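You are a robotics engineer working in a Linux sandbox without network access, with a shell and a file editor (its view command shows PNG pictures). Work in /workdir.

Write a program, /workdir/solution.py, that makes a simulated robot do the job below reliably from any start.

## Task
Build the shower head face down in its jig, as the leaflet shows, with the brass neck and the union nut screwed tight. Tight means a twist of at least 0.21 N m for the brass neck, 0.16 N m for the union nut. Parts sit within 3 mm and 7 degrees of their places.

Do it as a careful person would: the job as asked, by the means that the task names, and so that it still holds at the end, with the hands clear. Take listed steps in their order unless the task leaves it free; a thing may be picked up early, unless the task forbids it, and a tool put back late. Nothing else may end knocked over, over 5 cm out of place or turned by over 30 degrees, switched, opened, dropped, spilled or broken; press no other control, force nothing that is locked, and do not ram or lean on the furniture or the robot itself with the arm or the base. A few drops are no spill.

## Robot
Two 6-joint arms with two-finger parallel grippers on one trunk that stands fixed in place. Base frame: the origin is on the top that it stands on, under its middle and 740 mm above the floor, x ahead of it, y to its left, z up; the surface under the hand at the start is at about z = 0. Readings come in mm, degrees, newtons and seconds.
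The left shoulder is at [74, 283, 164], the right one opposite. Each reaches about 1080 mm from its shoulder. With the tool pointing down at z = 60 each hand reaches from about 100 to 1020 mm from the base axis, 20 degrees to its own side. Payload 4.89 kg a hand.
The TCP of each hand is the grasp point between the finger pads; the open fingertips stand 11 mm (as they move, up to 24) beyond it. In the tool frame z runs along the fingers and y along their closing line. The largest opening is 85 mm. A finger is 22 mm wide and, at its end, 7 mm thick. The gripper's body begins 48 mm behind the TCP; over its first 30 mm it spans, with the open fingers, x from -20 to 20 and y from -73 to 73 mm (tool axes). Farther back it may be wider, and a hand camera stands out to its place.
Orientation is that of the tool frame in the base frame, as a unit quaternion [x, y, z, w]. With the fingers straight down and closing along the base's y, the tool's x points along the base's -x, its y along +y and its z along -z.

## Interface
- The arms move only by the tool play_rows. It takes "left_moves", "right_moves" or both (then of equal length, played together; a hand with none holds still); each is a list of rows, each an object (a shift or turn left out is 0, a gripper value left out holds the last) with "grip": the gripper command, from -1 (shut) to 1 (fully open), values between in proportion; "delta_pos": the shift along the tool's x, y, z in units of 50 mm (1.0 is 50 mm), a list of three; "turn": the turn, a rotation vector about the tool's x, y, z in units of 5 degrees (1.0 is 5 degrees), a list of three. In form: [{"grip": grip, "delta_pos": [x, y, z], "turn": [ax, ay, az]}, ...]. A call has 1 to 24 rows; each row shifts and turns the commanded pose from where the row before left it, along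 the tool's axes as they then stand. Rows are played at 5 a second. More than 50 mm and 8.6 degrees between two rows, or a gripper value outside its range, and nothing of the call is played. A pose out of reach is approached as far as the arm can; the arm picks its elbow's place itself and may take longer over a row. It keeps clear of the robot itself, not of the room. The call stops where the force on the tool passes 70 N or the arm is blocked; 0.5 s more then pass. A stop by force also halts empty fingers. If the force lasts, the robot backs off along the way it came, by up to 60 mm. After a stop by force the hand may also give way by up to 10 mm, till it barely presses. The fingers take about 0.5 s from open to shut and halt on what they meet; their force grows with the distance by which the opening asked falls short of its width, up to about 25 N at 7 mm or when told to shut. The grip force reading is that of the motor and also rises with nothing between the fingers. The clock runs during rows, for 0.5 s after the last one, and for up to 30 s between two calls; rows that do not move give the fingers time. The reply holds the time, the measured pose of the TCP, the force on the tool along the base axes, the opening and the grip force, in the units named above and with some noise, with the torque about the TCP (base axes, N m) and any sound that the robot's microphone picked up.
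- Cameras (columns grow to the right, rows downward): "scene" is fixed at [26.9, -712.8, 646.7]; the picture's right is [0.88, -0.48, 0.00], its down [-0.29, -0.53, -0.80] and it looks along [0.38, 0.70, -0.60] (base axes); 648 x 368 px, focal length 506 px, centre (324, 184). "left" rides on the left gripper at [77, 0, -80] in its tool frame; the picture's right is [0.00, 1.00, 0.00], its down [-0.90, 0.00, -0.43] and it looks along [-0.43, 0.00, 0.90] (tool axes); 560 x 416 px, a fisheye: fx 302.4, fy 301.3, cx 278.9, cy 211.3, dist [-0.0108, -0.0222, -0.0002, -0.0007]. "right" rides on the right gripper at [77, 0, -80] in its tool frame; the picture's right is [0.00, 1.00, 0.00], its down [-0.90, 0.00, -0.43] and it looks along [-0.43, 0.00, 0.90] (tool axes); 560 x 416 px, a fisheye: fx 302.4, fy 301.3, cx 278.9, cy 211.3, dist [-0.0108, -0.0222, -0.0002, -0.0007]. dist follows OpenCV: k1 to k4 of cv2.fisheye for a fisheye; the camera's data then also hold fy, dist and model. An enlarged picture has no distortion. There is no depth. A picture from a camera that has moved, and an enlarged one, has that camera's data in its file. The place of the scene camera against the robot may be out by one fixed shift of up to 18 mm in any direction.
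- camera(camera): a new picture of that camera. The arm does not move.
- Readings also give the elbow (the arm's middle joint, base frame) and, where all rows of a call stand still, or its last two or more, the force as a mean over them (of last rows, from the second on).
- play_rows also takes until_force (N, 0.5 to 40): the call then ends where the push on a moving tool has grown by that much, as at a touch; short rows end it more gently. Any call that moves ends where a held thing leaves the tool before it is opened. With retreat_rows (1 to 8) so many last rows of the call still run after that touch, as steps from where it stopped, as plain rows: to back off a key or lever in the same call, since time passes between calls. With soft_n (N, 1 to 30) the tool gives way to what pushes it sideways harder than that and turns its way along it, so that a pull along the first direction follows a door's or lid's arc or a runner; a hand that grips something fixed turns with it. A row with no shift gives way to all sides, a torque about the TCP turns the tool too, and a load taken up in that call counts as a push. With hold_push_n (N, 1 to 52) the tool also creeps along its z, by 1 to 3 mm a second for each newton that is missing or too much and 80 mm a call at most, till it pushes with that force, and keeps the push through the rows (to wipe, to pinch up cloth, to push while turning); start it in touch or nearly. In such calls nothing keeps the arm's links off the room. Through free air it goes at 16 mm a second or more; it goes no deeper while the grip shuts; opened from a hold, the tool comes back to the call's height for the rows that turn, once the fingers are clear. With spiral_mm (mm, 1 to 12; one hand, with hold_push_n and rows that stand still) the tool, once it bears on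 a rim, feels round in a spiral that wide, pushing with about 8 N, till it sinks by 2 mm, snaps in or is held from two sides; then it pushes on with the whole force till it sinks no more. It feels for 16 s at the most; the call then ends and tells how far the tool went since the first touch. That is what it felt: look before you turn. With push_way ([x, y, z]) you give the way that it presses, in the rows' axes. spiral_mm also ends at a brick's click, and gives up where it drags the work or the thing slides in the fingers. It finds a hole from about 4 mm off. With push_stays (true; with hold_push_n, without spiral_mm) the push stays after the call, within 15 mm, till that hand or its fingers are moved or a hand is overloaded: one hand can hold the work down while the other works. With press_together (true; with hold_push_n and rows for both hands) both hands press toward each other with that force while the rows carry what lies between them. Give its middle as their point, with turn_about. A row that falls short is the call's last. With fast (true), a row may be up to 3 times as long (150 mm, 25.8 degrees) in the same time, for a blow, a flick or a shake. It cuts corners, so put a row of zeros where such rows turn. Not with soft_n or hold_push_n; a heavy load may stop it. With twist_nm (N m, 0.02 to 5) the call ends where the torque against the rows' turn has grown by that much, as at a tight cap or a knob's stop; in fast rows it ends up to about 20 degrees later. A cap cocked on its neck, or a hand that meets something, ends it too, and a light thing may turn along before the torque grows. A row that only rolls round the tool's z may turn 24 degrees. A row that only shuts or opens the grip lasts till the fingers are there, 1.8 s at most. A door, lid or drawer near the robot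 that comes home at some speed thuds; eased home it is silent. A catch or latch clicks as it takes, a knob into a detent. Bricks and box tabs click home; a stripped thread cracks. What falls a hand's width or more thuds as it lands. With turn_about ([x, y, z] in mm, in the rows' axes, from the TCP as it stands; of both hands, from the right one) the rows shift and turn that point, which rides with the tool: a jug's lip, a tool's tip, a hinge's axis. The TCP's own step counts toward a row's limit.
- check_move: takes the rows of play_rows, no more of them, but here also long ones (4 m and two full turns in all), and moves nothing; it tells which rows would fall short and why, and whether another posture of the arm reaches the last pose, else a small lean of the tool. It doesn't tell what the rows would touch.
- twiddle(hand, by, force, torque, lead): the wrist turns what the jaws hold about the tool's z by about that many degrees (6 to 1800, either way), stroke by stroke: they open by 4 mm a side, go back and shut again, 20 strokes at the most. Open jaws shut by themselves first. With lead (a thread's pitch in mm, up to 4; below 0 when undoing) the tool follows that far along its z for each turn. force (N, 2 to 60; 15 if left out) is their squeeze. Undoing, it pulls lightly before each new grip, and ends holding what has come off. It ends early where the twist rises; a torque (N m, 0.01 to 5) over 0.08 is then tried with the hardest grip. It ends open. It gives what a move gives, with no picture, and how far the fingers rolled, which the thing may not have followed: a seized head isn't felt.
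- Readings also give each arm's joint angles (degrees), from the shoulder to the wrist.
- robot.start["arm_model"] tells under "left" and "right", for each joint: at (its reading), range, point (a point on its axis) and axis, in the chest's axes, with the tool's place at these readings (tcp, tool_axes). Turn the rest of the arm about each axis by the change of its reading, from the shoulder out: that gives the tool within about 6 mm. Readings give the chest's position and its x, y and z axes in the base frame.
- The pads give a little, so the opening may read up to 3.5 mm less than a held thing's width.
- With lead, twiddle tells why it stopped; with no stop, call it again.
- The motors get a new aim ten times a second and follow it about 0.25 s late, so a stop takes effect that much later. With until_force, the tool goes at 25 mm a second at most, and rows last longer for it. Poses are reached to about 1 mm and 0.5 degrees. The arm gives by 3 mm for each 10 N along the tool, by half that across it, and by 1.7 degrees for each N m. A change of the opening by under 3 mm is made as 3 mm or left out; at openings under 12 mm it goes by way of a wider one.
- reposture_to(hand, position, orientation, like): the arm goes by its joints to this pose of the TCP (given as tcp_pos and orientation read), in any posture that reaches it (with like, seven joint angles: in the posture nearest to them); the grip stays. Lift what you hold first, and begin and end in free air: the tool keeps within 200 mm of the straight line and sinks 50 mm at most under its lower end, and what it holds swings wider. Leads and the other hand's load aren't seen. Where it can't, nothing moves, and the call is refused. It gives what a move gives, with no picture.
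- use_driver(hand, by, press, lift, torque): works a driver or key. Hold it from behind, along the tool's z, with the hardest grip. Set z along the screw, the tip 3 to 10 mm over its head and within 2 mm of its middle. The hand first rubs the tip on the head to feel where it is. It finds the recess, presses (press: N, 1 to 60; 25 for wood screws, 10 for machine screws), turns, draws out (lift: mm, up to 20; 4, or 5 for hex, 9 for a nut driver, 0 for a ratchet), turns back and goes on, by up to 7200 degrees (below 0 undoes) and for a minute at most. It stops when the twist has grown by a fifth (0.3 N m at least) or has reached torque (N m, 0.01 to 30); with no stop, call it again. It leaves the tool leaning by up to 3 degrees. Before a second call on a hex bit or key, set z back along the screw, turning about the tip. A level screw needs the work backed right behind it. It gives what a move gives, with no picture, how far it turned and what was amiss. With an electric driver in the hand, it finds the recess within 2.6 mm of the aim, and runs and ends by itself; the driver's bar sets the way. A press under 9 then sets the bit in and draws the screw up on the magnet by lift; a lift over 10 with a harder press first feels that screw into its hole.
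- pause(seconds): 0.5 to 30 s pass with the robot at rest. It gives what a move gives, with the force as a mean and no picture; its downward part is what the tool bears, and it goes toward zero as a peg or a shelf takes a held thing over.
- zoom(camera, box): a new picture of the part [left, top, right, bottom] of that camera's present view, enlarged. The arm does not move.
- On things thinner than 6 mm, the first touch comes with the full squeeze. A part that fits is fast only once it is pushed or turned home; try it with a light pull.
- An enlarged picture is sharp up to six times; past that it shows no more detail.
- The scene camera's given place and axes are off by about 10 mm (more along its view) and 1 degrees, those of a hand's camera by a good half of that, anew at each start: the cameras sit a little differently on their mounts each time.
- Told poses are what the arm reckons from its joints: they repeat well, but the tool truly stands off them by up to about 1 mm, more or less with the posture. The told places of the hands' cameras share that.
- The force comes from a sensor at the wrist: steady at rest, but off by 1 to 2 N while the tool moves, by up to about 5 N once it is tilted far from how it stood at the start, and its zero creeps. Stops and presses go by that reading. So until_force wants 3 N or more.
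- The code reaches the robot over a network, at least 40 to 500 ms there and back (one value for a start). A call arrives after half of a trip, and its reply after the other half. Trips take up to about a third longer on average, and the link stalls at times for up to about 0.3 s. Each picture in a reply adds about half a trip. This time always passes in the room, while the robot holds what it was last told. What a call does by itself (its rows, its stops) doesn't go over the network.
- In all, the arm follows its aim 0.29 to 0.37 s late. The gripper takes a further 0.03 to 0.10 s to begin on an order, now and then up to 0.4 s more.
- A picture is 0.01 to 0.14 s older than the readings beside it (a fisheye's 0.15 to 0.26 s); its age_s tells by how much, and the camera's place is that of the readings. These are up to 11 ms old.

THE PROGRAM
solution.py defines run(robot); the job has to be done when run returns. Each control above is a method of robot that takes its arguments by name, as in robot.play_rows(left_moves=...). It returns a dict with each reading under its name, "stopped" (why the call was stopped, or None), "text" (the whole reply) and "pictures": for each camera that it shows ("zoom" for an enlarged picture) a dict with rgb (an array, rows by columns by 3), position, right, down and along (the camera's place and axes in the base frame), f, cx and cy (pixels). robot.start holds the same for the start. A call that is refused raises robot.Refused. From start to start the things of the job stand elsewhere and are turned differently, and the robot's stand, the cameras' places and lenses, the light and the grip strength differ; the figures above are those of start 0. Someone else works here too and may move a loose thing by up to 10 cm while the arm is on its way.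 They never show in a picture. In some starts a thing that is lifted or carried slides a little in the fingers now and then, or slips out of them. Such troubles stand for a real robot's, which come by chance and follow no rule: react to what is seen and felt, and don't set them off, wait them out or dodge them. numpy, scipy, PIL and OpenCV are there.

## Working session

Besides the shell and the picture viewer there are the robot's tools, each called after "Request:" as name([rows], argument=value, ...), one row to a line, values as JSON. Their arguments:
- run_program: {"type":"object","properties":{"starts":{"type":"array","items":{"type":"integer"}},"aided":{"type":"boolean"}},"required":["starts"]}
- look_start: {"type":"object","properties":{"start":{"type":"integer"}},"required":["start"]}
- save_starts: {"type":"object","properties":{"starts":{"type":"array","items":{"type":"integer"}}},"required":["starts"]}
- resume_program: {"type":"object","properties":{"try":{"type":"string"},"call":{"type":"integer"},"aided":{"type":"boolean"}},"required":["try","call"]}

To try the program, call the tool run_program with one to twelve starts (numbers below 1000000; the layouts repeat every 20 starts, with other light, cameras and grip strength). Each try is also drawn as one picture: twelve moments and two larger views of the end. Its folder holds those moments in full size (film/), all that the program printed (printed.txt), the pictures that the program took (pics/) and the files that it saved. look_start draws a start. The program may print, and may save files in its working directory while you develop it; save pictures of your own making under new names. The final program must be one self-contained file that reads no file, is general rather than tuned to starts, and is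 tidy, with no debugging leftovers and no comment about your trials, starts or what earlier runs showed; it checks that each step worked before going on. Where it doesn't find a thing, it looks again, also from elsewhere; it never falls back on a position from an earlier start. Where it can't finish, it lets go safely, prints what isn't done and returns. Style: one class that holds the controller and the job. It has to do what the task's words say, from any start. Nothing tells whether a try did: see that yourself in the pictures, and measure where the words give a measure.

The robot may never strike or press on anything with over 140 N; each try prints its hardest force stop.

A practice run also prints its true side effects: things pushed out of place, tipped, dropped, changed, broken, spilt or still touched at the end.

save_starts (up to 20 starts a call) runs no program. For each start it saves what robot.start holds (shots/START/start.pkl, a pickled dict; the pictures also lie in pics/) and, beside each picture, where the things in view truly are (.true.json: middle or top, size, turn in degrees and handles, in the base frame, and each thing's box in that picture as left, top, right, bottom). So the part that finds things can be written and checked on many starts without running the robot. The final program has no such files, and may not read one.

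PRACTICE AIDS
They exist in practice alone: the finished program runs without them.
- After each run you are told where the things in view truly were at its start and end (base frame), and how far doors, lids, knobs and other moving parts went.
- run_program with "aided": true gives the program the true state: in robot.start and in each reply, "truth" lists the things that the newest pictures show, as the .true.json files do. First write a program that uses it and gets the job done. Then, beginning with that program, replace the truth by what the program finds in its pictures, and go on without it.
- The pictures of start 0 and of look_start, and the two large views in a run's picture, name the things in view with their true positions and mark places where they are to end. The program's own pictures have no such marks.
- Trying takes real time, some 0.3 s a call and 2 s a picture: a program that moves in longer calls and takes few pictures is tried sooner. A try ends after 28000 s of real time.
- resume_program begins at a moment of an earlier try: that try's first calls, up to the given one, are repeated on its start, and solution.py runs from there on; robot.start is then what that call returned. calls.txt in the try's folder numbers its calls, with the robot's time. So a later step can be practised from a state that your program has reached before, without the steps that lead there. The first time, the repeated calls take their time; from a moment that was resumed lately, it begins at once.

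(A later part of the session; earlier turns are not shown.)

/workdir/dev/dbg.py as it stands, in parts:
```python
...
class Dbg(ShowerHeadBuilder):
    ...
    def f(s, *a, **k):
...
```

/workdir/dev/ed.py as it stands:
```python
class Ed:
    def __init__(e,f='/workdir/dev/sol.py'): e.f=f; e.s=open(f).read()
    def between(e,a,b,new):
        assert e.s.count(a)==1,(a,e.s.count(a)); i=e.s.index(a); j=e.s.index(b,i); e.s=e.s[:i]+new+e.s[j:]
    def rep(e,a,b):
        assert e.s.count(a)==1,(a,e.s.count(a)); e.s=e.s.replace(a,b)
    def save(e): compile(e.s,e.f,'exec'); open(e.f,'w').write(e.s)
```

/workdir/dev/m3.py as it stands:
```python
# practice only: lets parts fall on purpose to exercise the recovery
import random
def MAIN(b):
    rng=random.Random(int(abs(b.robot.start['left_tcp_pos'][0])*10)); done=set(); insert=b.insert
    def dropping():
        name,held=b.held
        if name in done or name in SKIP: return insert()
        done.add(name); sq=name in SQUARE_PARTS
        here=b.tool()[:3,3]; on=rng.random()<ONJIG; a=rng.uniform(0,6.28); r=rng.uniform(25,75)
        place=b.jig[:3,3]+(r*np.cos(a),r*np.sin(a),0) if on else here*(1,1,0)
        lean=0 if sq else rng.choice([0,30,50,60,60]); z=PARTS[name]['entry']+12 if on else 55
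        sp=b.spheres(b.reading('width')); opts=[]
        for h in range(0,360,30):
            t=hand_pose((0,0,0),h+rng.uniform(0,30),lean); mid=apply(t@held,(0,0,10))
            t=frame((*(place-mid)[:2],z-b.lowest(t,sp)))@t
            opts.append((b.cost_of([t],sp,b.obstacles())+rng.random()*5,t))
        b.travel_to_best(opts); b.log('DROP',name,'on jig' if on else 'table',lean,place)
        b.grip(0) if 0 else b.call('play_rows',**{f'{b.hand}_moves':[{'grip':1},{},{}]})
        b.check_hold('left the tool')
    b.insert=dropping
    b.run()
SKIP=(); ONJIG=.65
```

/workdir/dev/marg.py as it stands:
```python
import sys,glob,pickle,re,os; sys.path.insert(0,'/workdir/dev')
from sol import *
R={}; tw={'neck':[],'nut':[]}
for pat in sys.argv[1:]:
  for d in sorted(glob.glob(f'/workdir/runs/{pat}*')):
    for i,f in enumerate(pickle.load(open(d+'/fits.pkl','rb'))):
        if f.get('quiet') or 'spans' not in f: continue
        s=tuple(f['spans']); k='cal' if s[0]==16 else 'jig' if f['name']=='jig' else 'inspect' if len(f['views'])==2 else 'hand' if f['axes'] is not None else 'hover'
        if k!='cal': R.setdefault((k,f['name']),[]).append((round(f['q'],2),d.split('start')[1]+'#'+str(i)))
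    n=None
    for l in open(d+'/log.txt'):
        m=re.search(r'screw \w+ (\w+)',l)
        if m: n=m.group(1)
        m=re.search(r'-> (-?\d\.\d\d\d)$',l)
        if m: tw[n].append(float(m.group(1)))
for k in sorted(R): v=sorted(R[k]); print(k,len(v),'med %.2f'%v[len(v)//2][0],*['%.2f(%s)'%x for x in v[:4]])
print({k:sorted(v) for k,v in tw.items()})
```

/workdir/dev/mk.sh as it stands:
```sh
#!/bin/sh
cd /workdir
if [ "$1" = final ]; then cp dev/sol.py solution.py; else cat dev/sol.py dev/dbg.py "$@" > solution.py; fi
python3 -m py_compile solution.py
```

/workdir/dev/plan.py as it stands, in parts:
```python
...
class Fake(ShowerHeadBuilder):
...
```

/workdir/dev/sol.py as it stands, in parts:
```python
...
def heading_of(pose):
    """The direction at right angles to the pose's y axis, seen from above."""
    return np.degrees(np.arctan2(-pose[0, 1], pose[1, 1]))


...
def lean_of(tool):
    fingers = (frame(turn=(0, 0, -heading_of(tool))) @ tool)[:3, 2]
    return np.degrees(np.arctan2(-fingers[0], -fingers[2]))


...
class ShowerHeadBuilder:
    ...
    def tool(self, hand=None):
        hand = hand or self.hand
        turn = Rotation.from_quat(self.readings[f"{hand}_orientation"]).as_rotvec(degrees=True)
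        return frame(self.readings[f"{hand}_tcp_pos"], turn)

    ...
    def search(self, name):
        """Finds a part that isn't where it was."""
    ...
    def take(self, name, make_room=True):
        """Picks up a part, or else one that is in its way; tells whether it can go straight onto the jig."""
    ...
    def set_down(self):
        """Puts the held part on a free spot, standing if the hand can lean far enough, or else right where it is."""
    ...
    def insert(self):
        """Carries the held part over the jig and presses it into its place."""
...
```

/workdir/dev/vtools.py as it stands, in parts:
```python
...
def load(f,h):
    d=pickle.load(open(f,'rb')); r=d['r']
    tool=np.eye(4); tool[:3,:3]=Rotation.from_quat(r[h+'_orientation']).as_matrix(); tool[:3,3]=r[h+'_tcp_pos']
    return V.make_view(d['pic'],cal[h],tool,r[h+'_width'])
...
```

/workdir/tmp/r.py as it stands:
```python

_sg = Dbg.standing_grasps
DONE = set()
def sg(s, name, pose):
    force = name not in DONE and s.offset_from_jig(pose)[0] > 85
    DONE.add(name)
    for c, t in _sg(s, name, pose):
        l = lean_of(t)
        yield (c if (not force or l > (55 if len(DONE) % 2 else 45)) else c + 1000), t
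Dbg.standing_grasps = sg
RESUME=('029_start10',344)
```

Request:
run_program(starts=[42,30,6,18,9,15], aided=true)

```text
start 42: the program ran to its end; ended at 1096 s after 572 calls; force stops 0; side effects: none; picture: runs/033_start42/film.png
truly, at the start (base frame, mm): spray plate middle [49.0, 179.0, 19.0], turned -120.0 degrees; nozzle mat middle [313.0, 118.0, 7.0], turned 1.0 degrees; chrome cover middle [286.0, 425.0, 11.0], turned 66.0 degrees; flow limiter middle [141.0, -232.0, 9.0], turned -62.0 degrees; swivel ball middle [74.0, 47.0, 17.0], turned 17.0 degrees; inlet strainer middle [191.0, -262.0, 10.0], turned 102.0 degrees; brass neck middle [294.0, -88.0, 12.0], turned 179.0 degrees; union nut middle [268.0, -256.0, 13.0], turned -12.0 degrees; shower head leaflet middle [478.0, 4.0, 133.0], turned -88.0 degrees
truly, at the end (base frame, mm): spray plate middle [180.0, 50.0, 31.0], turned 179.0 degrees; chrome cover middle [180.0, 50.0, 31.0], turned 0.0 degrees; swivel ball middle [180.0, 50.0, 81.0], turned -129.0 degrees; inlet strainer middle [180.0, 50.0, 101.0], turned 133.0 degrees; brass neck middle [180.0, 50.0, 53.0], turned -169.0 degrees; union nut middle [180.0, 50.0, 70.0], turned 43.0 degrees
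The shower head is built.

start 30: the program ran to its end; ended at 865 s after 465 calls; force stops 0; side effects: none; picture: runs/033_start30/film.png
truly, at the start (base frame, mm): spray plate middle [193.0, 173.0, 19.0], turned -91.0 degrees; nozzle mat middle [429.0, -326.0, 7.0], turned 110.0 degrees; chrome cover middle [332.0, 289.0, 11.0], turned 35.0 degrees; swivel ball middle [358.0, 32.0, 17.0], turned -16.0 degrees; inlet strainer middle [472.0, -141.0, 10.0], turned -96.0 degrees; brass neck middle [219.0, -87.0, 12.0], turned 179.0 degrees; union nut middle [237.0, -403.0, 13.0], turned -48.0 degrees; shower head leaflet middle [664.0, -2.0, 133.0], turned -88.0 degrees
truly, at the end (base frame, mm): spray plate middle [330.0, -100.0, 31.0], turned -91.0 degrees; chrome cover middle [330.0, -100.0, 31.0], turned -1.0 degrees; swivel ball middle [330.0, -100.0, 81.0], turned -31.0 degrees; inlet strainer middle [330.0, -100.0, 101.0], turned -95.0 degrees; brass neck middle [330.0, -100.0, 53.0], turned 165.0 degrees; union nut middle [330.0, -100.0, 70.0], turned 41.0 degrees
The shower head is built.

start 6: the program ran to its end; ended at 968 s after 465 calls; force stops 0; side effects: none; picture: runs/033_start6/film.png
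truly, at the start (base frame, mm): spray plate middle [212.0, 248.0, 19.0], turned 59.0 degrees; nozzle mat middle [422.0, 65.0, 7.0], turned 17.0 degrees; chrome cover middle [408.0, 333.0, 11.0], turned -156.0 degrees; flow limiter middle [464.0, -17.0, 9.0], turned -55.0 degrees; swivel ball middle [168.0, 76.0, 17.0], turned -145.0 degrees; inlet strainer middle [99.0, 68.0, 10.0], turned -150.0 degrees; brass neck middle [314.0, -261.0, 12.0], turned 57.0 degrees; union nut middle [158.0, 8.0, 13.0], turned -63.0 degrees; shower head leaflet middle [604.0, 124.0, 133.0], turned -89.0 degrees
truly, at the end (base frame, mm): spray plate middle [280.0, 50.0, 31.0], turned 89.0 degrees; chrome cover middle [280.0, 50.0, 31.0], turned 179.0 degrees; swivel ball middle [279.0, 50.0, 81.0], turned -154.0 degrees; inlet strainer middle [279.0, 50.0, 101.0], turned -120.0 degrees; brass neck middle [280.0, 50.0, 53.0], turned 99.0 degrees; union nut middle [280.0, 50.0, 70.0], turned 25.0 degrees; shower head leaflet middle [604.0, 124.0, 133.0], turned -89.0 degrees
At the brass neck: it slipped out of the fingers.
The shower head is built.

start 18: the program ran to its end; ended at 810 s after 459 calls; force stops 0; side effects: none; picture: runs/033_start18/film.png
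truly, at the start (base frame, mm): spray plate middle [176.0, 51.0, 19.0], turned 140.0 degrees; nozzle mat middle [254.0, -330.0, 7.0], turned -92.0 degrees; chrome cover middle [376.0, 317.0, 11.0], turned 158.0 degrees; flow limiter middle [166.0, -103.0, 9.0], turned -160.0 degrees; swivel ball middle [426.0, -59.0, 17.0], turned 83.0 degrees; inlet strainer middle [507.0, -330.0, 10.0], turned -70.0 degrees; brass neck middle [29.0, -146.0, 12.0], turned -117.0 degrees; union nut middle [417.0, -211.0, 13.0], turned 31.0 degrees; shower head leaflet middle [609.0, -65.0, 133.0], turned -91.0 degrees
truly, at the end (base frame, mm): spray plate middle [280.0, -100.0, 31.0], turned 89.0 degrees; chrome cover middle [280.0, -100.0, 31.0], turned 89.0 degrees; flow limiter middle [280.0, -101.0, 64.0], turned -167.0 degrees; swivel ball middle [280.0, -101.0, 81.0], turned 78.0 degrees; inlet strainer middle [280.0, -100.0, 101.0], turned -40.0 degrees; brass neck middle [280.0, -100.0, 53.0], turned -164.0 degrees; union nut middle [280.0, -100.0, 70.0], turned 59.0 degrees
At the spray plate: it isn't where it was seen.
The shower head is built.

start 9: the program ran to its end; ended at 848 s after 446 calls; force stops 0; side effects: none; picture: runs/033_start9/film.png
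truly, at the start (base frame, mm): spray plate middle [276.0, 144.0, 19.0], turned -50.0 degrees; nozzle mat middle [476.0, -225.0, 7.0], turned -27.0 degrees; chrome cover middle [460.0, 267.0, 11.0], turned 94.0 degrees; swivel ball middle [158.0, 229.0, 17.0], turned 124.0 degrees; inlet strainer middle [504.0, -340.0, 10.0], turned -73.0 degrees; brass neck middle [361.0, -227.0, 12.0], turned 84.0 degrees; union nut middle [82.0, -97.0, 13.0], turned 96.0 degrees; shower head leaflet middle [656.0, -25.0, 133.0], turned -89.0 degrees
truly, at the end (base frame, mm): spray plate middle [330.0, -50.0, 31.0], turned -91.0 degrees; chrome cover middle [330.0, -50.0, 31.0], turned 89.0 degrees; swivel ball middle [330.0, -50.0, 81.0], turned 122.0 degrees; inlet strainer middle [330.0, -50.0, 101.0], turned -43.0 degrees; brass neck middle [330.0, -50.0, 53.0], turned 101.0 degrees; union nut middle [330.0, -50.0, 70.0], turned 67.0 degrees
The shower head is built.

start 15: the program ran to its end; ended at 884 s after 447 calls; force stops 0; side effects: none; picture: runs/033_start15/film.png
truly, at the start (base frame, mm): spray plate middle [137.0, 14.0, 19.0], turned 170.0 degrees; nozzle mat middle [146.0, -191.0, 7.0], turned -54.0 degrees; chrome cover middle [480.0, 303.0, 11.0], turned -69.0 degrees; flow limiter middle [443.0, -305.0, 9.0], turned 153.0 degrees; swivel ball middle [503.0, -291.0, 17.0], turned 56.0 degrees; inlet strainer middle [387.0, -413.0, 10.0], turned 41.0 degrees; brass neck middle [161.0, -87.0, 12.0], turned -121.0 degrees; union nut middle [268.0, -448.0, 13.0], turned 57.0 degrees; shower head leaflet middle [663.0, -43.0, 133.0], turned -90.0 degrees
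truly, at the end (base frame, mm): spray plate middle [330.0, -100.0, 31.0], turned -91.0 degrees; chrome cover middle [330.0, -100.0, 31.0], turned -91.0 degrees; flow limiter middle [330.0, -100.0, 64.0], turned -177.0 degrees; swivel ball middle [330.0, -100.0, 81.0], turned 87.0 degrees; inlet strainer middle [329.0, -100.0, 101.0], turned 101.0 degrees; brass neck middle [330.0, -100.0, 53.0], turned -158.0 degrees; union nut middle [330.0, -100.0, 70.0], turned 121.0 degrees
The shower head is built.
```

```bash
cd /workdir; for r in 42 30 6 18 9 15; do echo "== $r"; grep -E "take|set_down|search|!!|-> lean|end real|measure_twist" -A0 runs/033_start$r/log.txt | sed -E 's/^\[ *([0-9]+)\.[0-9]\] */\1 /' | grep -v "^--" | tr '\n' ';' | cut -c1-1500; echo; done; python3 dev/marg.py 033
```

```text
== 42
157 take right plate;171 -> lean10 head-75 w40.0;178 set_down left;204 take left plate;218 -> lean-0 head45 w40.3;263 take left mat;270 -> lean0 head1 w50.0;305 take left cover;317 -> lean20 head36 w70.3;325 set_down left;344 take left cover;354 -> lean0 head61 w69.9;401 take left neck;419 -> lean0 head30 w53.3;553 measure_twist right;572 take right limiter;581 -> lean20 head60 w35.9;589 set_down right;608 take right limiter;625 -> lean0 head45 w35.5;664 take right ball;687 -> lean20 head75 w42.9;695 set_down left;722 take left ball;740 -> lean-0 head-15 w42.2;780 take left nut;796 -> lean10 head-0 w60.3;804 set_down right;822 take right nut;834 -> lean0 head15 w60.3;977 measure_twist right;994 take right strainer;1003 -> lean20 head30 w35.5;1010 set_down right;1029 take right strainer;1044 -> lean-0 head30 w35.1;1095 end real 1159s cpu 79s pics 138;

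== 30
121 take left plate;132 -> lean-0 head-0 w40.0;170 take left mat;188 -> lean-0 head20 w50.0;233 take right cover;249 -> lean-0 head35 w70.4;294 take left neck;312 -> lean1 head30 w54.0;445 measure_twist right;463 take right limiter;472 -> lean40 head60 w35.6;479 set_down right;499 take right limiter;516 -> lean-0 head45 w36.0;547 take right ball;563 -> lean0 head-45 w41.6;600 take left nut;619 -> lean30 head-30 w60.3;626 set_down right;646 take right nut;659 -> lean0 head-15 w60.1;797 measure_twist right;814 take right strainer;822 -> lean0 head15 w34.9;864 end real 934s cpu 40s pics 121;

== 6
134 take left plate;145 -> lean10 head-32 w40.5;153 set_down left;179 take left plate;195 -> lean-0 head31 w39.9;250 take left mat;258 -> lean0 head-73 w50.4;307 take left cover;317 -> lean-0 head24 w69.9;360 take left neck;377 -> lean0 head0 w53.1;386 !! it slipped out of the fingers;391 search right neck;425 take right neck;436 -> lean0 head-0 w54.0;583 measure_twist right;604 take right limiter;614 -> lean0 head30 w36.0;654 take right ball;676 -> lean0 head-45 w42.0;719 take left nut;732 -> lean0 head-135 w60.0;881 measure_twist left;901 take left strainer;912 -> lean0 head-90 w35.7;967 end real 1012s cpu 40s pics 116;

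== 18
111 take left plate;121 -> lean0 head-40 w40.4;121 !! it isn't where it was seen;124 search left plate;164 take left plate;179 -> lean-0 head-39 w39.6;214 take left mat;231 -> lean20 head-2 w50.0;238 set_down right;256 take right mat;270 -> lean-0 head0 w50.0;308 take right cover;321 -> lean0 head-22 w70.4;358 take left neck;377 -> lean0 head60 w53.2;511 measure_twist right;528 take right limiter;536 -> lean-0 head46 w35.6;569 take right ball;576 -> lean0 head30 w42.4;610 take right nut;618 -> lean-0 head15 w60.4;746 measure_twist right;762 take right strainer;770 -> lean0 head-0 w35.6;810 end real 892s cpu 58s pics 121;

== 9
125 take left plate;137 -> lean0 head-50 w40.0;178 take left mat;196 -> lean0 head-27 w49.9;241 take right cover;256 -> lean0 head4 w70.4;295 take left neck;313 -> lean0 head15 w53.2;451 measure_twist right;469 take right limiter;477 -> lean0 head150 w36.1;519 take right ball;534 -> lean20 head-30 w42.5;541 set_down left;560 take left ball;575 -> lean0 head-30 w42.0;614 take left nut;634 -> lean-0 head60 w60.5;776 measure_twist right;792 take right strainer;802 -> lean0 head-0 w35.2;847 end real 901s cpu 32s pics 114;

== 15
115 take left plate;129 -> lean0 head170 w39.9;169 take left mat;188 -> lean10 head67 w50.0;196 set_down right;222 take right mat;237 -> lean-0 head-90 w50.0;285 take right cover;300 -> lean-0 head21 w70.3;342 take left neck;362 -> lean-0 head45 w54.0;503 measure_twist right;522 take right limiter;530 -> lean-0 head0 w35.9;570 take right ball;579 -> lean0 head0 w42.4;615 take right nut;626 -> lean20 head-30 w60.5;634 set_down right;653 take right nut;666 -> lean0 head-45 w60.5;806 measure_twist right;824 take right strainer;833 -> lean-0 head-30 w34.9;883 end real 940s cpu 34s pics 109;

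('hand', 'ball') 14 med 0.69 0.53(42#137) 0.64(6#116) 0.64(9#137) 0.67(6#115)
('hand', 'cover') 13 med 0.78 0.64(15#74) 0.68(9#113) 0.75(15#73) 0.77(30#124)
('hand', 'limiter') 14 med 0.81 0.75(42#131) 0.77(15#92) 0.77(6#109) 0.78(18#139)
('hand', 'mat') 14 med 0.84 0.69(42#100) 0.74(18#115) 0.78(9#106) 0.80(6#79)
('hand', 'neck') 12 med 0.84 0.79(42#117) 0.82(18#128) 0.82(18#129) 0.82(30#131)
('hand', 'nut') 15 med 0.76 0.70(42#151) 0.72(15#109) 0.73(42#147) 0.73(6#123)
('hand', 'plate') 14 med 0.82 0.76(15#56) 0.78(9#99) 0.79(15#57) 0.79(6#72)
('hand', 'strainer') 13 med 0.53 0.50(42#165) 0.50(6#134) 0.51(42#164) 0.51(9#158)
('hover', 'ball') 8 med 0.71 0.67(42#136) 0.68(9#136) 0.69(6#114) 0.70(30#150)
('hover', 'cover') 7 med 0.86 0.84(6#84) 0.85(15#72) 0.86(18#120) 0.86(9#111)
('hover', 'limiter') 8 med 0.83 0.76(18#138) 0.79(30#143) 0.79(42#129) 0.80(6#107)
('hover', 'mat') 8 med 0.87 0.86(15#65) 0.86(6#77) 0.87(18#113) 0.87(42#98)
('hover', 'neck') 7 med 0.78 0.73(15#79) 0.73(18#127) 0.75(42#115) 0.78(30#129)
('hover', 'nut') 9 med 0.87 0.83(30#157) 0.84(9#146) 0.86(15#104) 0.86(6#121)
('hover', 'plate') 9 med 0.82 0.16(18#98) 0.78(15#55) 0.81(6#67) 0.81(9#97)
('hover', 'strainer') 7 med 0.83 0.79(42#160) 0.80(6#132) 0.82(42#163) 0.83(18#163)
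('inspect', 'ball') 6 med 0.68 0.65(9#145) 0.67(18#151) 0.67(6#120) 0.68(30#156)
('inspect', 'cover') 7 med 0.70 0.68(6#90) 0.69(9#117) 0.70(18#126) 0.70(30#128)
('inspect', 'limiter') 6 med 0.76 0.71(18#144) 0.74(30#149) 0.76(15#96) 0.76(42#135)
('inspect', 'mat') 6 med 0.89 0.87(18#119) 0.88(30#121) 0.89(15#71) 0.89(42#104)
('inspect', 'neck') 12 med 0.66 0.62(30#135) 0.62(30#139) 0.63(18#133) 0.64(42#121)
('inspect', 'nut') 12 med 0.74 0.68(6#131) 0.69(6#127) 0.70(18#162) 0.73(42#159)
('inspect', 'plate') 6 med 0.76 0.68(9#103) 0.72(6#76) 0.74(15#61) 0.76(30#114)
('inspect', 'strainer') 6 med 0.75 0.70(18#169) 0.72(30#177) 0.73(42#169) 0.75(6#138)
('jig', 'jig') 194 med 0.99 0.71(9#114) 0.72(6#73) 0.74(15#110) 0.74(15#82)
{'neck': [0.26, 0.39, 0.39, 0.44, 0.52, 0.57], 'nut': [0.22, 0.24, 0.26, 0.27, 0.28, 0.29]}
```

```bash
cd /workdir; dev/mk.sh dev/m3.py; cp dev/sol.py dev/sol_v7.py
```

```text
(no output)
```

Request:
run_program(starts=[1,4,7,12,14,16], aided=true)

```text
start 1: the program ran to its end; ended at 2106 s after 662 calls; force stops 0; side effects: none; picture: runs/034_start1/film.png
truly, at the start (base frame, mm): spray plate middle [159.0, 78.0, 19.0], turned 152.0 degrees; nozzle mat middle [305.0, -172.0, 7.0], turned 114.0 degrees; chrome cover middle [467.0, 376.0, 11.0], turned 7.0 degrees; flow limiter middle [237.0, -19.0, 9.0], turned -48.0 degrees; swivel ball middle [415.0, 130.0, 17.0], turned -176.0 degrees; inlet strainer middle [442.0, -164.0, 10.0], turned 55.0 degrees; brass neck middle [300.0, -291.0, 12.0], turned 89.0 degrees; union nut middle [426.0, -85.0, 13.0], turned -130.0 degrees; shower head leaflet middle [599.0, -62.0, 133.0], turned -95.0 degrees
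truly, at the end (base frame, mm): spray plate middle [330.0, -1.0, 31.0], turned 90.0 degrees; chrome cover middle [330.0, 0.0, 31.0], turned 0.0 degrees; flow limiter middle [237.0, -19.0, 9.0], turned -48.0 degrees; swivel ball middle [415.0, 130.0, 17.0], turned -176.0 degrees; inlet strainer middle [442.0, -164.0, 10.0], turned 55.0 degrees; brass neck middle [-53.0, 374.0, 16.0], turned 117.0 degrees; union nut middle [426.0, -85.0, 13.0], turned -130.0 degrees
At the spray plate: it slipped out of the fingers.
At the nozzle mat: it slipped out of the fingers.
At the chrome cover: it slipped out of the fingers.
At the brass neck: it slipped out of the fingers.
Stopped, as the brass neck wasn't found. Not in place: brass neck, flow limiter, swivel ball, union nut, inlet strainer.

start 4: the program ran to its end; ended at 2320 s after 1162 calls; force stops 0; side effects: none; picture: runs/034_start4/film.png
truly, at the start (base frame, mm): spray plate middle [131.0, 202.0, 19.0], turned 146.0 degrees; nozzle mat middle [458.0, -55.0, 7.0], turned 75.0 degrees; chrome cover middle [407.0, 303.0, 11.0], turned 131.0 degrees; flow limiter middle [492.0, -220.0, 9.0], turned -95.0 degrees; swivel ball middle [221.0, 375.0, 17.0], turned 81.0 degrees; inlet strainer middle [353.0, -255.0, 10.0], turned -110.0 degrees; brass neck middle [348.0, -348.0, 12.0], turned -30.0 degrees; shower head leaflet middle [654.0, -80.0, 133.0], turned -88.0 degrees
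truly, at the end (base frame, mm): spray plate middle [330.0, 0.0, 31.0], turned 179.0 degrees; chrome cover middle [330.0, 0.0, 31.0], turned 89.0 degrees; swivel ball middle [330.0, 0.0, 81.0], turned 160.0 degrees; inlet strainer middle [352.0, -255.0, 10.0], turned -111.0 degrees; brass neck middle [330.0, 0.0, 53.0], turned 163.0 degrees; union nut middle [352.0, -664.0, 19.0], turned 87.0 degrees
At the spray plate: it slipped out of the fingers.
At the nozzle mat: it slipped out of the fingers.
At the chrome cover: it slipped out of the fingers.
At the brass neck: it slipped out of the fingers.
At the flow limiter: it slipped out of the fingers.
At the swivel ball: it slipped out of the fingers.
At the swivel ball: it slipped out of the fingers.
At the union nut: it slipped out of the fingers.
At the union nut: it slipped out of the fingers.
At the union nut: neither hand can get at it.
At the union nut: neither hand can get at it.
At the union nut: neither hand can get at it.
At the union nut: neither hand can get at it.
At the union nut: neither hand can get at it.
At the union nut: neither hand can get at it.
At the union nut: neither hand can get at it.
At the union nut: neither hand can get at it.
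At the union nut: neither hand can get at it.
At the union nut: neither hand can get at it.
At the union nut: neither hand can get at it.
At the union nut: neither hand can get at it.
Stopped, as too many tries went wrong. Not in place: union nut, inlet strainer.

start 7: the program ran to its end; ended at 1968 s after 940 calls; force stops 0; side effects: none; picture: runs/034_start7/film.png
truly, at the start (base frame, mm): spray plate middle [454.0, 138.0, 19.0], turned -137.0 degrees; nozzle mat middle [199.0, -160.0, 7.0], turned -79.0 degrees; chrome cover middle [236.0, 144.0, 11.0], turned -16.0 degrees; flow limiter middle [455.0, -49.0, 9.0], turned 145.0 degrees; swivel ball middle [169.0, -70.0, 17.0], turned 32.0 degrees; inlet strainer middle [511.0, -29.0, 10.0], turned 106.0 degrees; brass neck middle [326.0, -261.0, 12.0], turned -128.0 degrees; union nut middle [514.0, -263.0, 13.0], turned 24.0 degrees; shower head leaflet middle [662.0, -80.0, 133.0], turned -89.0 degrees
truly, at the end (base frame, mm): spray plate middle [330.0, -50.0, 31.0], turned 179.0 degrees; chrome cover middle [330.0, -50.0, 31.0], turned -1.0 degrees; flow limiter middle [330.0, -50.0, 64.0], turned -170.0 degrees; swivel ball middle [330.0, -50.0, 81.0], turned 38.0 degrees; inlet strainer middle [330.0, -49.0, 101.0], turned -32.0 degrees; brass neck middle [330.0, -50.0, 53.0], turned -85.0 degrees; union nut middle [330.0, -50.0, 70.0], turned 118.0 degrees
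At the spray plate: it slipped out of the fingers.
At the nozzle mat: it slipped out of the fingers.
At the chrome cover: it slipped out of the fingers.
At the brass neck: it slipped out of the fingers.
At the brass neck: it has slid in the fingers.
At the flow limiter: it slipped out of the fingers.
At the swivel ball: it slipped out of the fingers.
At the union nut: it slipped out of the fingers.
At the inlet strainer: it isn't where it was seen.
At the inlet strainer: it slipped out of the fingers.
The shower head is built.

start 12: the program ran to its end; ended at 1934 s after 1020 calls; force stops 0; side effects: none; picture: runs/034_start12/film.png
truly, at the start (base frame, mm): spray plate middle [140.0, -50.0, 19.0], turned -37.0 degrees; nozzle mat middle [164.0, -294.0, 7.0], turned -68.0 degrees; chrome cover middle [360.0, 218.0, 11.0], turned -66.0 degrees; flow limiter middle [402.0, 61.0, 9.0], turned 72.0 degrees; swivel ball middle [454.0, 59.0, 17.0], turned 74.0 degrees; inlet strainer middle [317.0, -331.0, 10.0], turned 165.0 degrees; brass neck middle [256.0, -240.0, 12.0], turned -95.0 degrees; union nut middle [519.0, -108.0, 13.0], turned -55.0 degrees; shower head leaflet middle [668.0, -182.0, 133.0], turned -92.0 degrees
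truly, at the end (base frame, mm): spray plate middle [330.0, -100.0, 31.0], turned 179.0 degrees; chrome cover middle [330.0, -100.0, 31.0], turned 178.0 degrees; swivel ball middle [330.0, -100.0, 81.0], turned -51.0 degrees; inlet strainer middle [330.0, -100.0, 101.0], turned -169.0 degrees; brass neck middle [330.0, -100.0, 53.0], turned 48.0 degrees; union nut middle [330.0, -100.0, 70.0], turned -42.0 degrees; shower head leaflet middle [668.0, -183.0, 133.0], turned -92.0 degrees
At the spray plate: it slipped out of the fingers.
At the nozzle mat: it slipped out of the fingers.
At the chrome cover: it slipped out of the fingers.
At the brass neck: it slipped out of the fingers.
At the flow limiter: it slipped out of the fingers.
At the swivel ball: it slipped out of the fingers.
At the union nut: it slipped out of the fingers.
At the inlet strainer: it slipped out of the fingers.
The shower head is built.

start 14: the program ran to its end; ended at 2137 s after 1160 calls; force stops 0; side effects: none; picture: runs/034_start14/film.png
truly, at the start (base frame, mm): spray plate middle [140.0, 32.0, 19.0], turned -83.0 degrees; nozzle mat middle [305.0, -178.0, 7.0], turned 86.0 degrees; chrome cover middle [396.0, 214.0, 11.0], turned -79.0 degrees; flow limiter middle [450.0, -13.0, 9.0], turned -129.0 degrees; swivel ball middle [453.0, 101.0, 17.0], turned -174.0 degrees; inlet strainer middle [285.0, -335.0, 10.0], turned -87.0 degrees; brass neck middle [175.0, -177.0, 12.0], turned -38.0 degrees; union nut middle [380.0, -324.0, 13.0], turned 137.0 degrees; shower head leaflet middle [667.0, -19.0, 133.0], turned -90.0 degrees
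truly, at the end (base frame, mm): spray plate middle [330.0, 0.0, 31.0], turned 89.0 degrees; chrome cover middle [330.0, 0.0, 31.0], turned -90.0 degrees; swivel ball middle [330.0, 0.0, 81.0], turned -58.0 degrees; inlet strainer middle [330.0, 0.0, 101.0], turned -62.0 degrees; brass neck middle [330.0, 0.0, 53.0], turned 8.0 degrees; union nut middle [330.0, 0.0, 70.0], turned 96.0 degrees
At the spray plate: it slipped out of the fingers.
At the spray plate: it slipped out of the fingers.
At the nozzle mat: it slipped out of the fingers.
At the chrome cover: it slipped out of the fingers.
At the brass neck: it slipped out of the fingers.
At the brass neck: it slipped out of the fingers.
At the brass neck: it slipped out of the fingers.
At the flow limiter: it slipped out of the fingers.
At the swivel ball: it slipped out of the fingers.
At the union nut: it slipped out of the fingers.
At the union nut: it has slid in the fingers.
At the inlet strainer: it slipped out of the fingers.
At the inlet strainer: the fingers didn't close on it.
The shower head is built.

start 16: the program ran to its end; ended at 1669 s after 955 calls; force stops 0; side effects: none; picture: runs/034_start16/film.png
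truly, at the start (base frame, mm): spray plate middle [213.0, 89.0, 19.0], turned 72.0 degrees; nozzle mat middle [254.0, -357.0, 7.0], turned 44.0 degrees; chrome cover middle [369.0, 164.0, 11.0], turned -166.0 degrees; flow limiter middle [455.0, -225.0, 9.0], turned -123.0 degrees; swivel ball middle [443.0, -53.0, 17.0], turned -82.0 degrees; inlet strainer middle [222.0, -231.0, 10.0], turned 67.0 degrees; brass neck middle [395.0, -301.0, 12.0], turned -17.0 degrees; union nut middle [212.0, -65.0, 13.0], turned -40.0 degrees; shower head leaflet middle [632.0, -20.0, 133.0], turned -83.0 degrees
truly, at the end (base frame, mm): spray plate middle [330.0, -50.0, 31.0], turned -1.0 degrees; chrome cover middle [330.0, -51.0, 31.0], turned 178.0 degrees; swivel ball middle [330.0, -50.0, 81.0], turned -176.0 degrees; inlet strainer middle [330.0, -50.0, 101.0], turned 101.0 degrees; brass neck middle [330.0, -50.0, 53.0], turned -113.0 degrees; union nut middle [330.0, -50.0, 70.0], turned 158.0 degrees
At the spray plate: it slipped out of the fingers.
At the spray plate: it isn't where it was seen.
At the nozzle mat: it slipped out of the fingers.
At the chrome cover: it slipped out of the fingers.
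At the brass neck: it slipped out of the fingers.
At the flow limiter: it slipped out of the fingers.
At the swivel ball: it slipped out of the fingers.
At the union nut: it slipped out of the fingers.
At the inlet strainer: it slipped out of the fingers.
The shower head is built.
```

```bash
cd /workdir; grep -n "nut" runs/034_start4/log.txt | grep -v "id#" | sed -n 1,40p | cut -c1-200; ls runs/034_start4/state*.pkl | sort -V | tail -30 | tr '\n' ' '
```

```text
36:[ 104.5]   -> mat(456,-54 t0 q0.88) cover(406,304 t0 q0.81) plate(129,203 t0 q0.78) neck(347,-347 t0 q0.68) ball(220,376 t0 q0.56) limiter(490,-219 t0 q0.75) nut(101,-251 t0 q0.76) strainer(352,-25
65:[ 185.9]   -> mat(456,-54 t0 q0.88) cover(406,304 t0 q0.81) neck(347,-347 t0 q0.68) ball(220,376 t0 q0.56) limiter(490,-219 t0 q0.75) nut(101,-251 t0 q0.76) strainer(352,-254 t0 q0.67) plate(179,12
98:[ 292.7]   -> cover(406,304 t0 q0.81) neck(347,-347 t0 q0.68) ball(220,376 t0 q0.56) limiter(490,-219 t0 q0.75) nut(101,-251 t0 q0.76) strainer(352,-254 t0 q0.67) mat(452,-53 t9 q0.88)
138:[ 407.6]   -> neck(347,-347 t0 q0.68) ball(220,376 t0 q0.56) limiter(490,-219 t0 q0.75) nut(101,-251 t0 q0.76) strainer(352,-254 t0 q0.67) cover(400,52 t14 q0.78)
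176:[ 516.9]   -> ball(220,376 t0 q0.56) limiter(490,-219 t0 q0.75) nut(101,-251 t0 q0.76) strainer(352,-254 t0 q0.67) neck(311,-347 t90 q0.70)
249:[ 883.1]   -> ball(220,376 t0 q0.56) nut(101,-251 t0 q0.76) strainer(352,-254 t0 q0.67) limiter(173,168 t91 q0.69)
300:[1039.7]     any#140 nut q0.24 mid[481.2 335.3  20.8] t151 at[484. 338.   8.] 7s TRUE [103.0, -251.0, 13.0] t0
302:[1039.7]   -> nut(101,-251 t0 q0.76) strainer(352,-254 t0 q0.67) ball(469,341 t95 q0.49)
346:[1226.2]   -> nut(101,-251 t0 q0.76) strainer(352,-254 t0 q0.67) ball(426,5 t0 q0.65)
371:[1294.8] take left nut
372:[1303.7]   choose_grasp right nut
374:[1311.6]   fit#162 nut q0.93 [ 102.3 -250.9   -0.5] h0.0 t0.2 d [ 1.1  0.1 -0.5] TRUE [103.0, -251.0, 13.0] z[0.0, 25.0] y120.0 t0
376:[1318.4]   fit#163 nut q0.82 [ 101.9 -250.8   19.2] h0.1 t0.8 d [-0.4 -0.1 -0.7] TRUE [102.0, -251.0, 33.0] z[20.0, 45.0] y121.0 t0
383:[1325.3] search right nut
384:[1328.7]   examine right nut
385:[1338.5]     any#164 nut q0.57 mid[ 204.  -146.6   12.6] t179 at[ 206. -152.    8.] 11s TRUE [204.0, -147.0, 13.0] t180
387:[1338.5]   -> strainer(352,-254 t0 q0.67) nut(204,-147 t179 q0.57)
394:[1374.6] take right nut
395:[1374.6]   choose_grasp right nut
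397:[1383.7]   fit#169 nut q0.56 [ 203.8 -146.7   25.4] h-179.0 t179.9 d [-0.1  0.   0.1] TRUE [204.0, -147.0, 13.0] z[0.0, 25.0] y146.0 t180
402:[1407.6]   examine right nut
403:[1421.5]     any#170 nut q0.48 mid[ 294.3 -157.6   15.4] t88 at[ 292.  -159.4   19.2] 10s TRUE [293.0, -158.0, 19.0] t90
405:[1421.5] take right nut
406:[1421.5]   choose_grasp right nut
408:[1441.6]   fit#171 nut q0.75 [ 281.5 -150.8   19. ] h-29.6 t89.9 d [-2.   0.5  0.1] TRUE [293.0, -158.0, 19.0] z[-8.0, 46.0] y61.0 t90
413:[1463.0]   examine right nut
414:[1473.8]     any#172 nut q0.87 mid[ 363.9 -160.2   11.9] t1 at[ 364.  -159.8   12.1] 9s TRUE [364.0, -160.0, 13.0] t0
416:[1473.8] take right nut
417:[1473.8]   choose_grasp right nut
419:[1490.3]   fit#173 nut q0.89 [ 364.1 -159.8   -0.7] h-0.0 t0.0 d [ 0.2  0.5 -0.7] TRUE [364.0, -160.0, 13.0] z[0.0, 25.0] y53.0 t0
421:[1497.8]   fit#174 nut q0.81 [ 364.5 -159.8   19.6] h-0.0 t0.3 d [ 0.5 -0.3  0.2] TRUE [364.0, -160.0, 33.0] z[20.0, 46.0] y52.0 t0
423:[1503.5] DROP nut on jig 60 [314.5 -50.5   0. ]
426:[1507.7] search right nut
429:[1529.6]   examine left nut
430:[1543.5]     any#175 nut q0.11 mid[95.   8.  22.7] t105 at[114.   6.   8.] 6s TRUE [352.0, -664.0, 19.0] t90
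432:[1543.5]   examine left nut
433:[1571.5]     any#177 nut q0.11 mid[127.1 327.7  21.1] t150 at[146. 324.   8.] 7s TRUE [352.0, -664.0, 19.0] t90
435:[1598.4]   examine right nut
436:[1610.7]     any#179 nut q0.21 mid[ 38.8 -33.9  21.6] t63 at[ 54. -44.   8.] 7s TRUE [352.0, -664.0, 19.0] t90
438:[1651.6]   examine left nut
runs/034_start4/state653.pkl runs/034_start4/state688.pkl runs/034_start4/state706.pkl runs/034_start4/state725.pkl runs/034_start4/state748.pkl runs/034_start4/state771.pkl runs/034_start4/state786.pkl runs/034_start4/state882.pkl runs/034_start4/state889.pkl runs/034_start4/state906.pkl runs/034_start4/state913.pkl runs/034_start4/state931.pkl runs/034_start4/state938.pkl runs/034_start4/state956.pkl runs/034_start4/state963.pkl runs/034_start4/state981.pkl runs/034_start4/state988.pkl runs/034_start4/state1005.pkl runs/034_start4/state1012.pkl runs/034_start4/state1030.pkl runs/034_start4/state1037.pkl runs/034_start4/state1055.pkl runs/034_start4/state1062.pkl runs/034_start4/state1080.pkl runs/034_start4/state1087.pkl runs/034_start4/state1105.pkl runs/034_start4/state1112.pkl runs/034_start4/state1130.pkl runs/034_start4/state1137.pkl runs/034_start4/state1155.pkl 
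```

```bash
cd /workdir; sed -n 438,462p runs/034_start4/log.txt | cut -c1-220; cat > tmp/e.py <<'E'
import sys; sys.path.insert(0,'/workdir/dev')
from ed import Ed
e=Ed()
e.rep('''            ways += [(middle, along + turn, lean, aside) for turn in (-90, 90) for lean in (0, 30)
                     for aside in (-7, 0, 7)]''','''            ways += [(middle, along + turn, lean, aside) for turn in (-90, 90) for lean in (0, 30, -30, 50)
                     for aside in (-7, 0, 7)]''')
e.save()
E
python3 tmp/e.py; cat > tmp/d.py <<'E'
import sys; sys.path.insert(0,'/workdir/dev')
from plan import *
st=pickle.load(open('/workdir/runs/034_start4/state882.pkl','rb')); st['jig_views']={}; st['lenses']={}
b=Fake(st); p=b.loose['nut']; print(p,[f[0][:2,3] for f in st['furniture'][-4:]])
for k in range(4):
    try:
        r=b.take('nut'); print(r,b.hand,lean_of(b.tool()),heading_of(b.tool()),b.tool()[:3,3],b.low)
        if r: break
        b.set_down()
    except InterruptedError as e: print(e); break
E
python3 tmp/d.py
```

```text
[1651.6]   examine left nut
[1661.7]     any#181 nut q0.21 mid[133.3 394.4  20.8] t94 at[144. 376.   8.] 7s TRUE [352.0, -664.0, 19.0] t90
[1661.7]     any#182 strainer q0.19 mid[143.5 394.6   8.6] t105 at[144. 376.   8.] 8s TRUE [352.0, -255.0, 10.0] t0
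[1661.7]   examine left nut
[1686.0]     any#183 nut q0.05 mid[150.9 282.1  21.6] t104 at[168. 264.   8.] 5s TRUE [352.0, -664.0, 19.0] t90
[1686.0]     any#184 strainer q0.04 mid[150.1 274.    7.8] t104 at[168. 264.   8.] 7s TRUE [352.0, -255.0, 10.0] t0
[1686.0]   examine left nut
[1707.4]     any#185 nut q0.09 mid[130.7 295.   26.5] t62 at[150. 304.   8.] 6s TRUE [352.0, -664.0, 19.0] t90
[1707.4]     any#186 strainer q0.08 mid[131.8 322.1   7.3] t89 at[150. 304.   8.] 8s TRUE [352.0, -255.0, 10.0] t0
[1730.5]   examine right nut
[1748.2]     any#187 nut q0.59 mid[ 351.9 -664.4   19.7] t91 at[ 360. -664.    8.] 7s TRUE [352.0, -664.0, 19.0] t90
[1748.2]     any#188 strainer q0.38 mid[ 349.1 -656.3   11.4] t91 at[ 360. -664.    8.] 8s TRUE [352.0, -255.0, 10.0] t0
[1748.2]   -> strainer(352,-254 t0 q0.67) nut(339,-664 t91 q0.59)
[1748.2] check_top right
[1748.2]   inspect right ball
[1773.9]     fit#189 jig q0.99 [330.1   0.1  -0.4] h-0.0 t0.0 d [ 0.5 -0.3 -0.4] 
[1778.6]     fit#190 jig q0.99 [329.8   0.1  -0.4] h-0.0 t0.1 d [ 0.2 -0.3 -0.4] 
[1778.6]     fit#191 ball q0.70 [329.4   0.7  64.5] h-0.0 t0.2 d [-0.3  0.3  0. ] TRUE [330.0, 0.0, 81.0] z[65.0, 98.0] y160.0 t0
[1778.6] state 882
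[1778.6] take right nut
[1778.6]   choose_grasp right nut
[1781.1]     -> lean0 head90 w60.0
[1788.7]   choose_grasp left nut
[1790.0]     -> lean-0 head0 w60.0
[1790.0]   !! neither hand can get at it
[[  -0.    0.    1.  339.]
 [   0.    1.   -0. -664.]
 [  -1.    0.   -0.   19.]
 [   0.    0.    0.    1.]] [array([696., -78.]), array([1768.,    0.]), array([    0., -1688.]), array([   0., 1692.])]
False right -29.99999999999997 -93.29241553375276 [ 353. -650.   50.] 4.315369195467838
False right 59.99999999999992 30.57022178156454 [ 351. -561.   47.] 4.315369195467838
True right -7.510167392461083e-15 -44.99999999999998 [ 412. -568.   47.] 4.315369195467838
```

```bash
cd /workdir; echo "RESUME=('034_start4',882)" > tmp/r.py; dev/mk.sh tmp/r.py
```

```text
(no output)
```

Request:
resume_program(try="034_start4", call=882, aided=true)

```text
start 4: the program ran to its end; ended at 2093 s after 138 calls; force stops 0; side effects: none; picture: runs/035_start4/film.png
truly, at the start (base frame, mm): spray plate middle [131.0, 202.0, 19.0], turned 146.0 degrees; nozzle mat middle [458.0, -55.0, 7.0], turned 75.0 degrees; chrome cover middle [407.0, 303.0, 11.0], turned 131.0 degrees; flow limiter middle [492.0, -220.0, 9.0], turned -95.0 degrees; swivel ball middle [221.0, 375.0, 17.0], turned 81.0 degrees; inlet strainer middle [353.0, -255.0, 10.0], turned -110.0 degrees; brass neck middle [348.0, -348.0, 12.0], turned -30.0 degrees; shower head leaflet middle [654.0, -80.0, 133.0], turned -88.0 degrees
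truly, at the end (base frame, mm): spray plate middle [330.0, 0.0, 31.0], turned 179.0 degrees; nozzle mat middle [330.0, 0.0, 22.0], turned 90.0 degrees; chrome cover middle [330.0, 0.0, 31.0], turned 89.0 degrees; flow limiter middle [330.0, 0.0, 64.0], turned -132.0 degrees; swivel ball middle [330.0, 0.0, 81.0], turned 154.0 degrees; inlet strainer middle [329.0, 0.0, 101.0], turned -81.0 degrees; brass neck middle [330.0, 0.0, 53.0], turned 156.0 degrees; union nut middle [330.0, 0.0, 70.0], turned 171.0 degrees
The shower head is built.
```

```bash
cd /workdir; cp dev/sol.py dev/sol_v8.py; dev/mk.sh final; cmp solution.py dev/sol.py; python3 -m pyflakes solution.py 2>&1 | head; awk 'length>120' solution.py; python3 - <<'E'
import ast,re
s=open('/workdir/solution.py').read(); t=ast.parse(s)
names=[n.name for n in ast.walk(t) if isinstance(n,ast.FunctionDef)]+[x.id for n in t.body if isinstance(n,ast.Assign) for x in n.targets if isinstance(x,ast.Name)]
print([n for n in names if len(re.findall(r'\b'+n+r'\b',s))<2])
print([l for l in s.split('\n') if re.search(r'truth|open\(|pickle|debug|trial|TODO|start \d',l)])
E
```

```text
python3.13: No module named pyflakes
['__init__']
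['            return [pose for _, pose in sorted(tried, key=lambda trial: -trial[0])[:kept]]']
```

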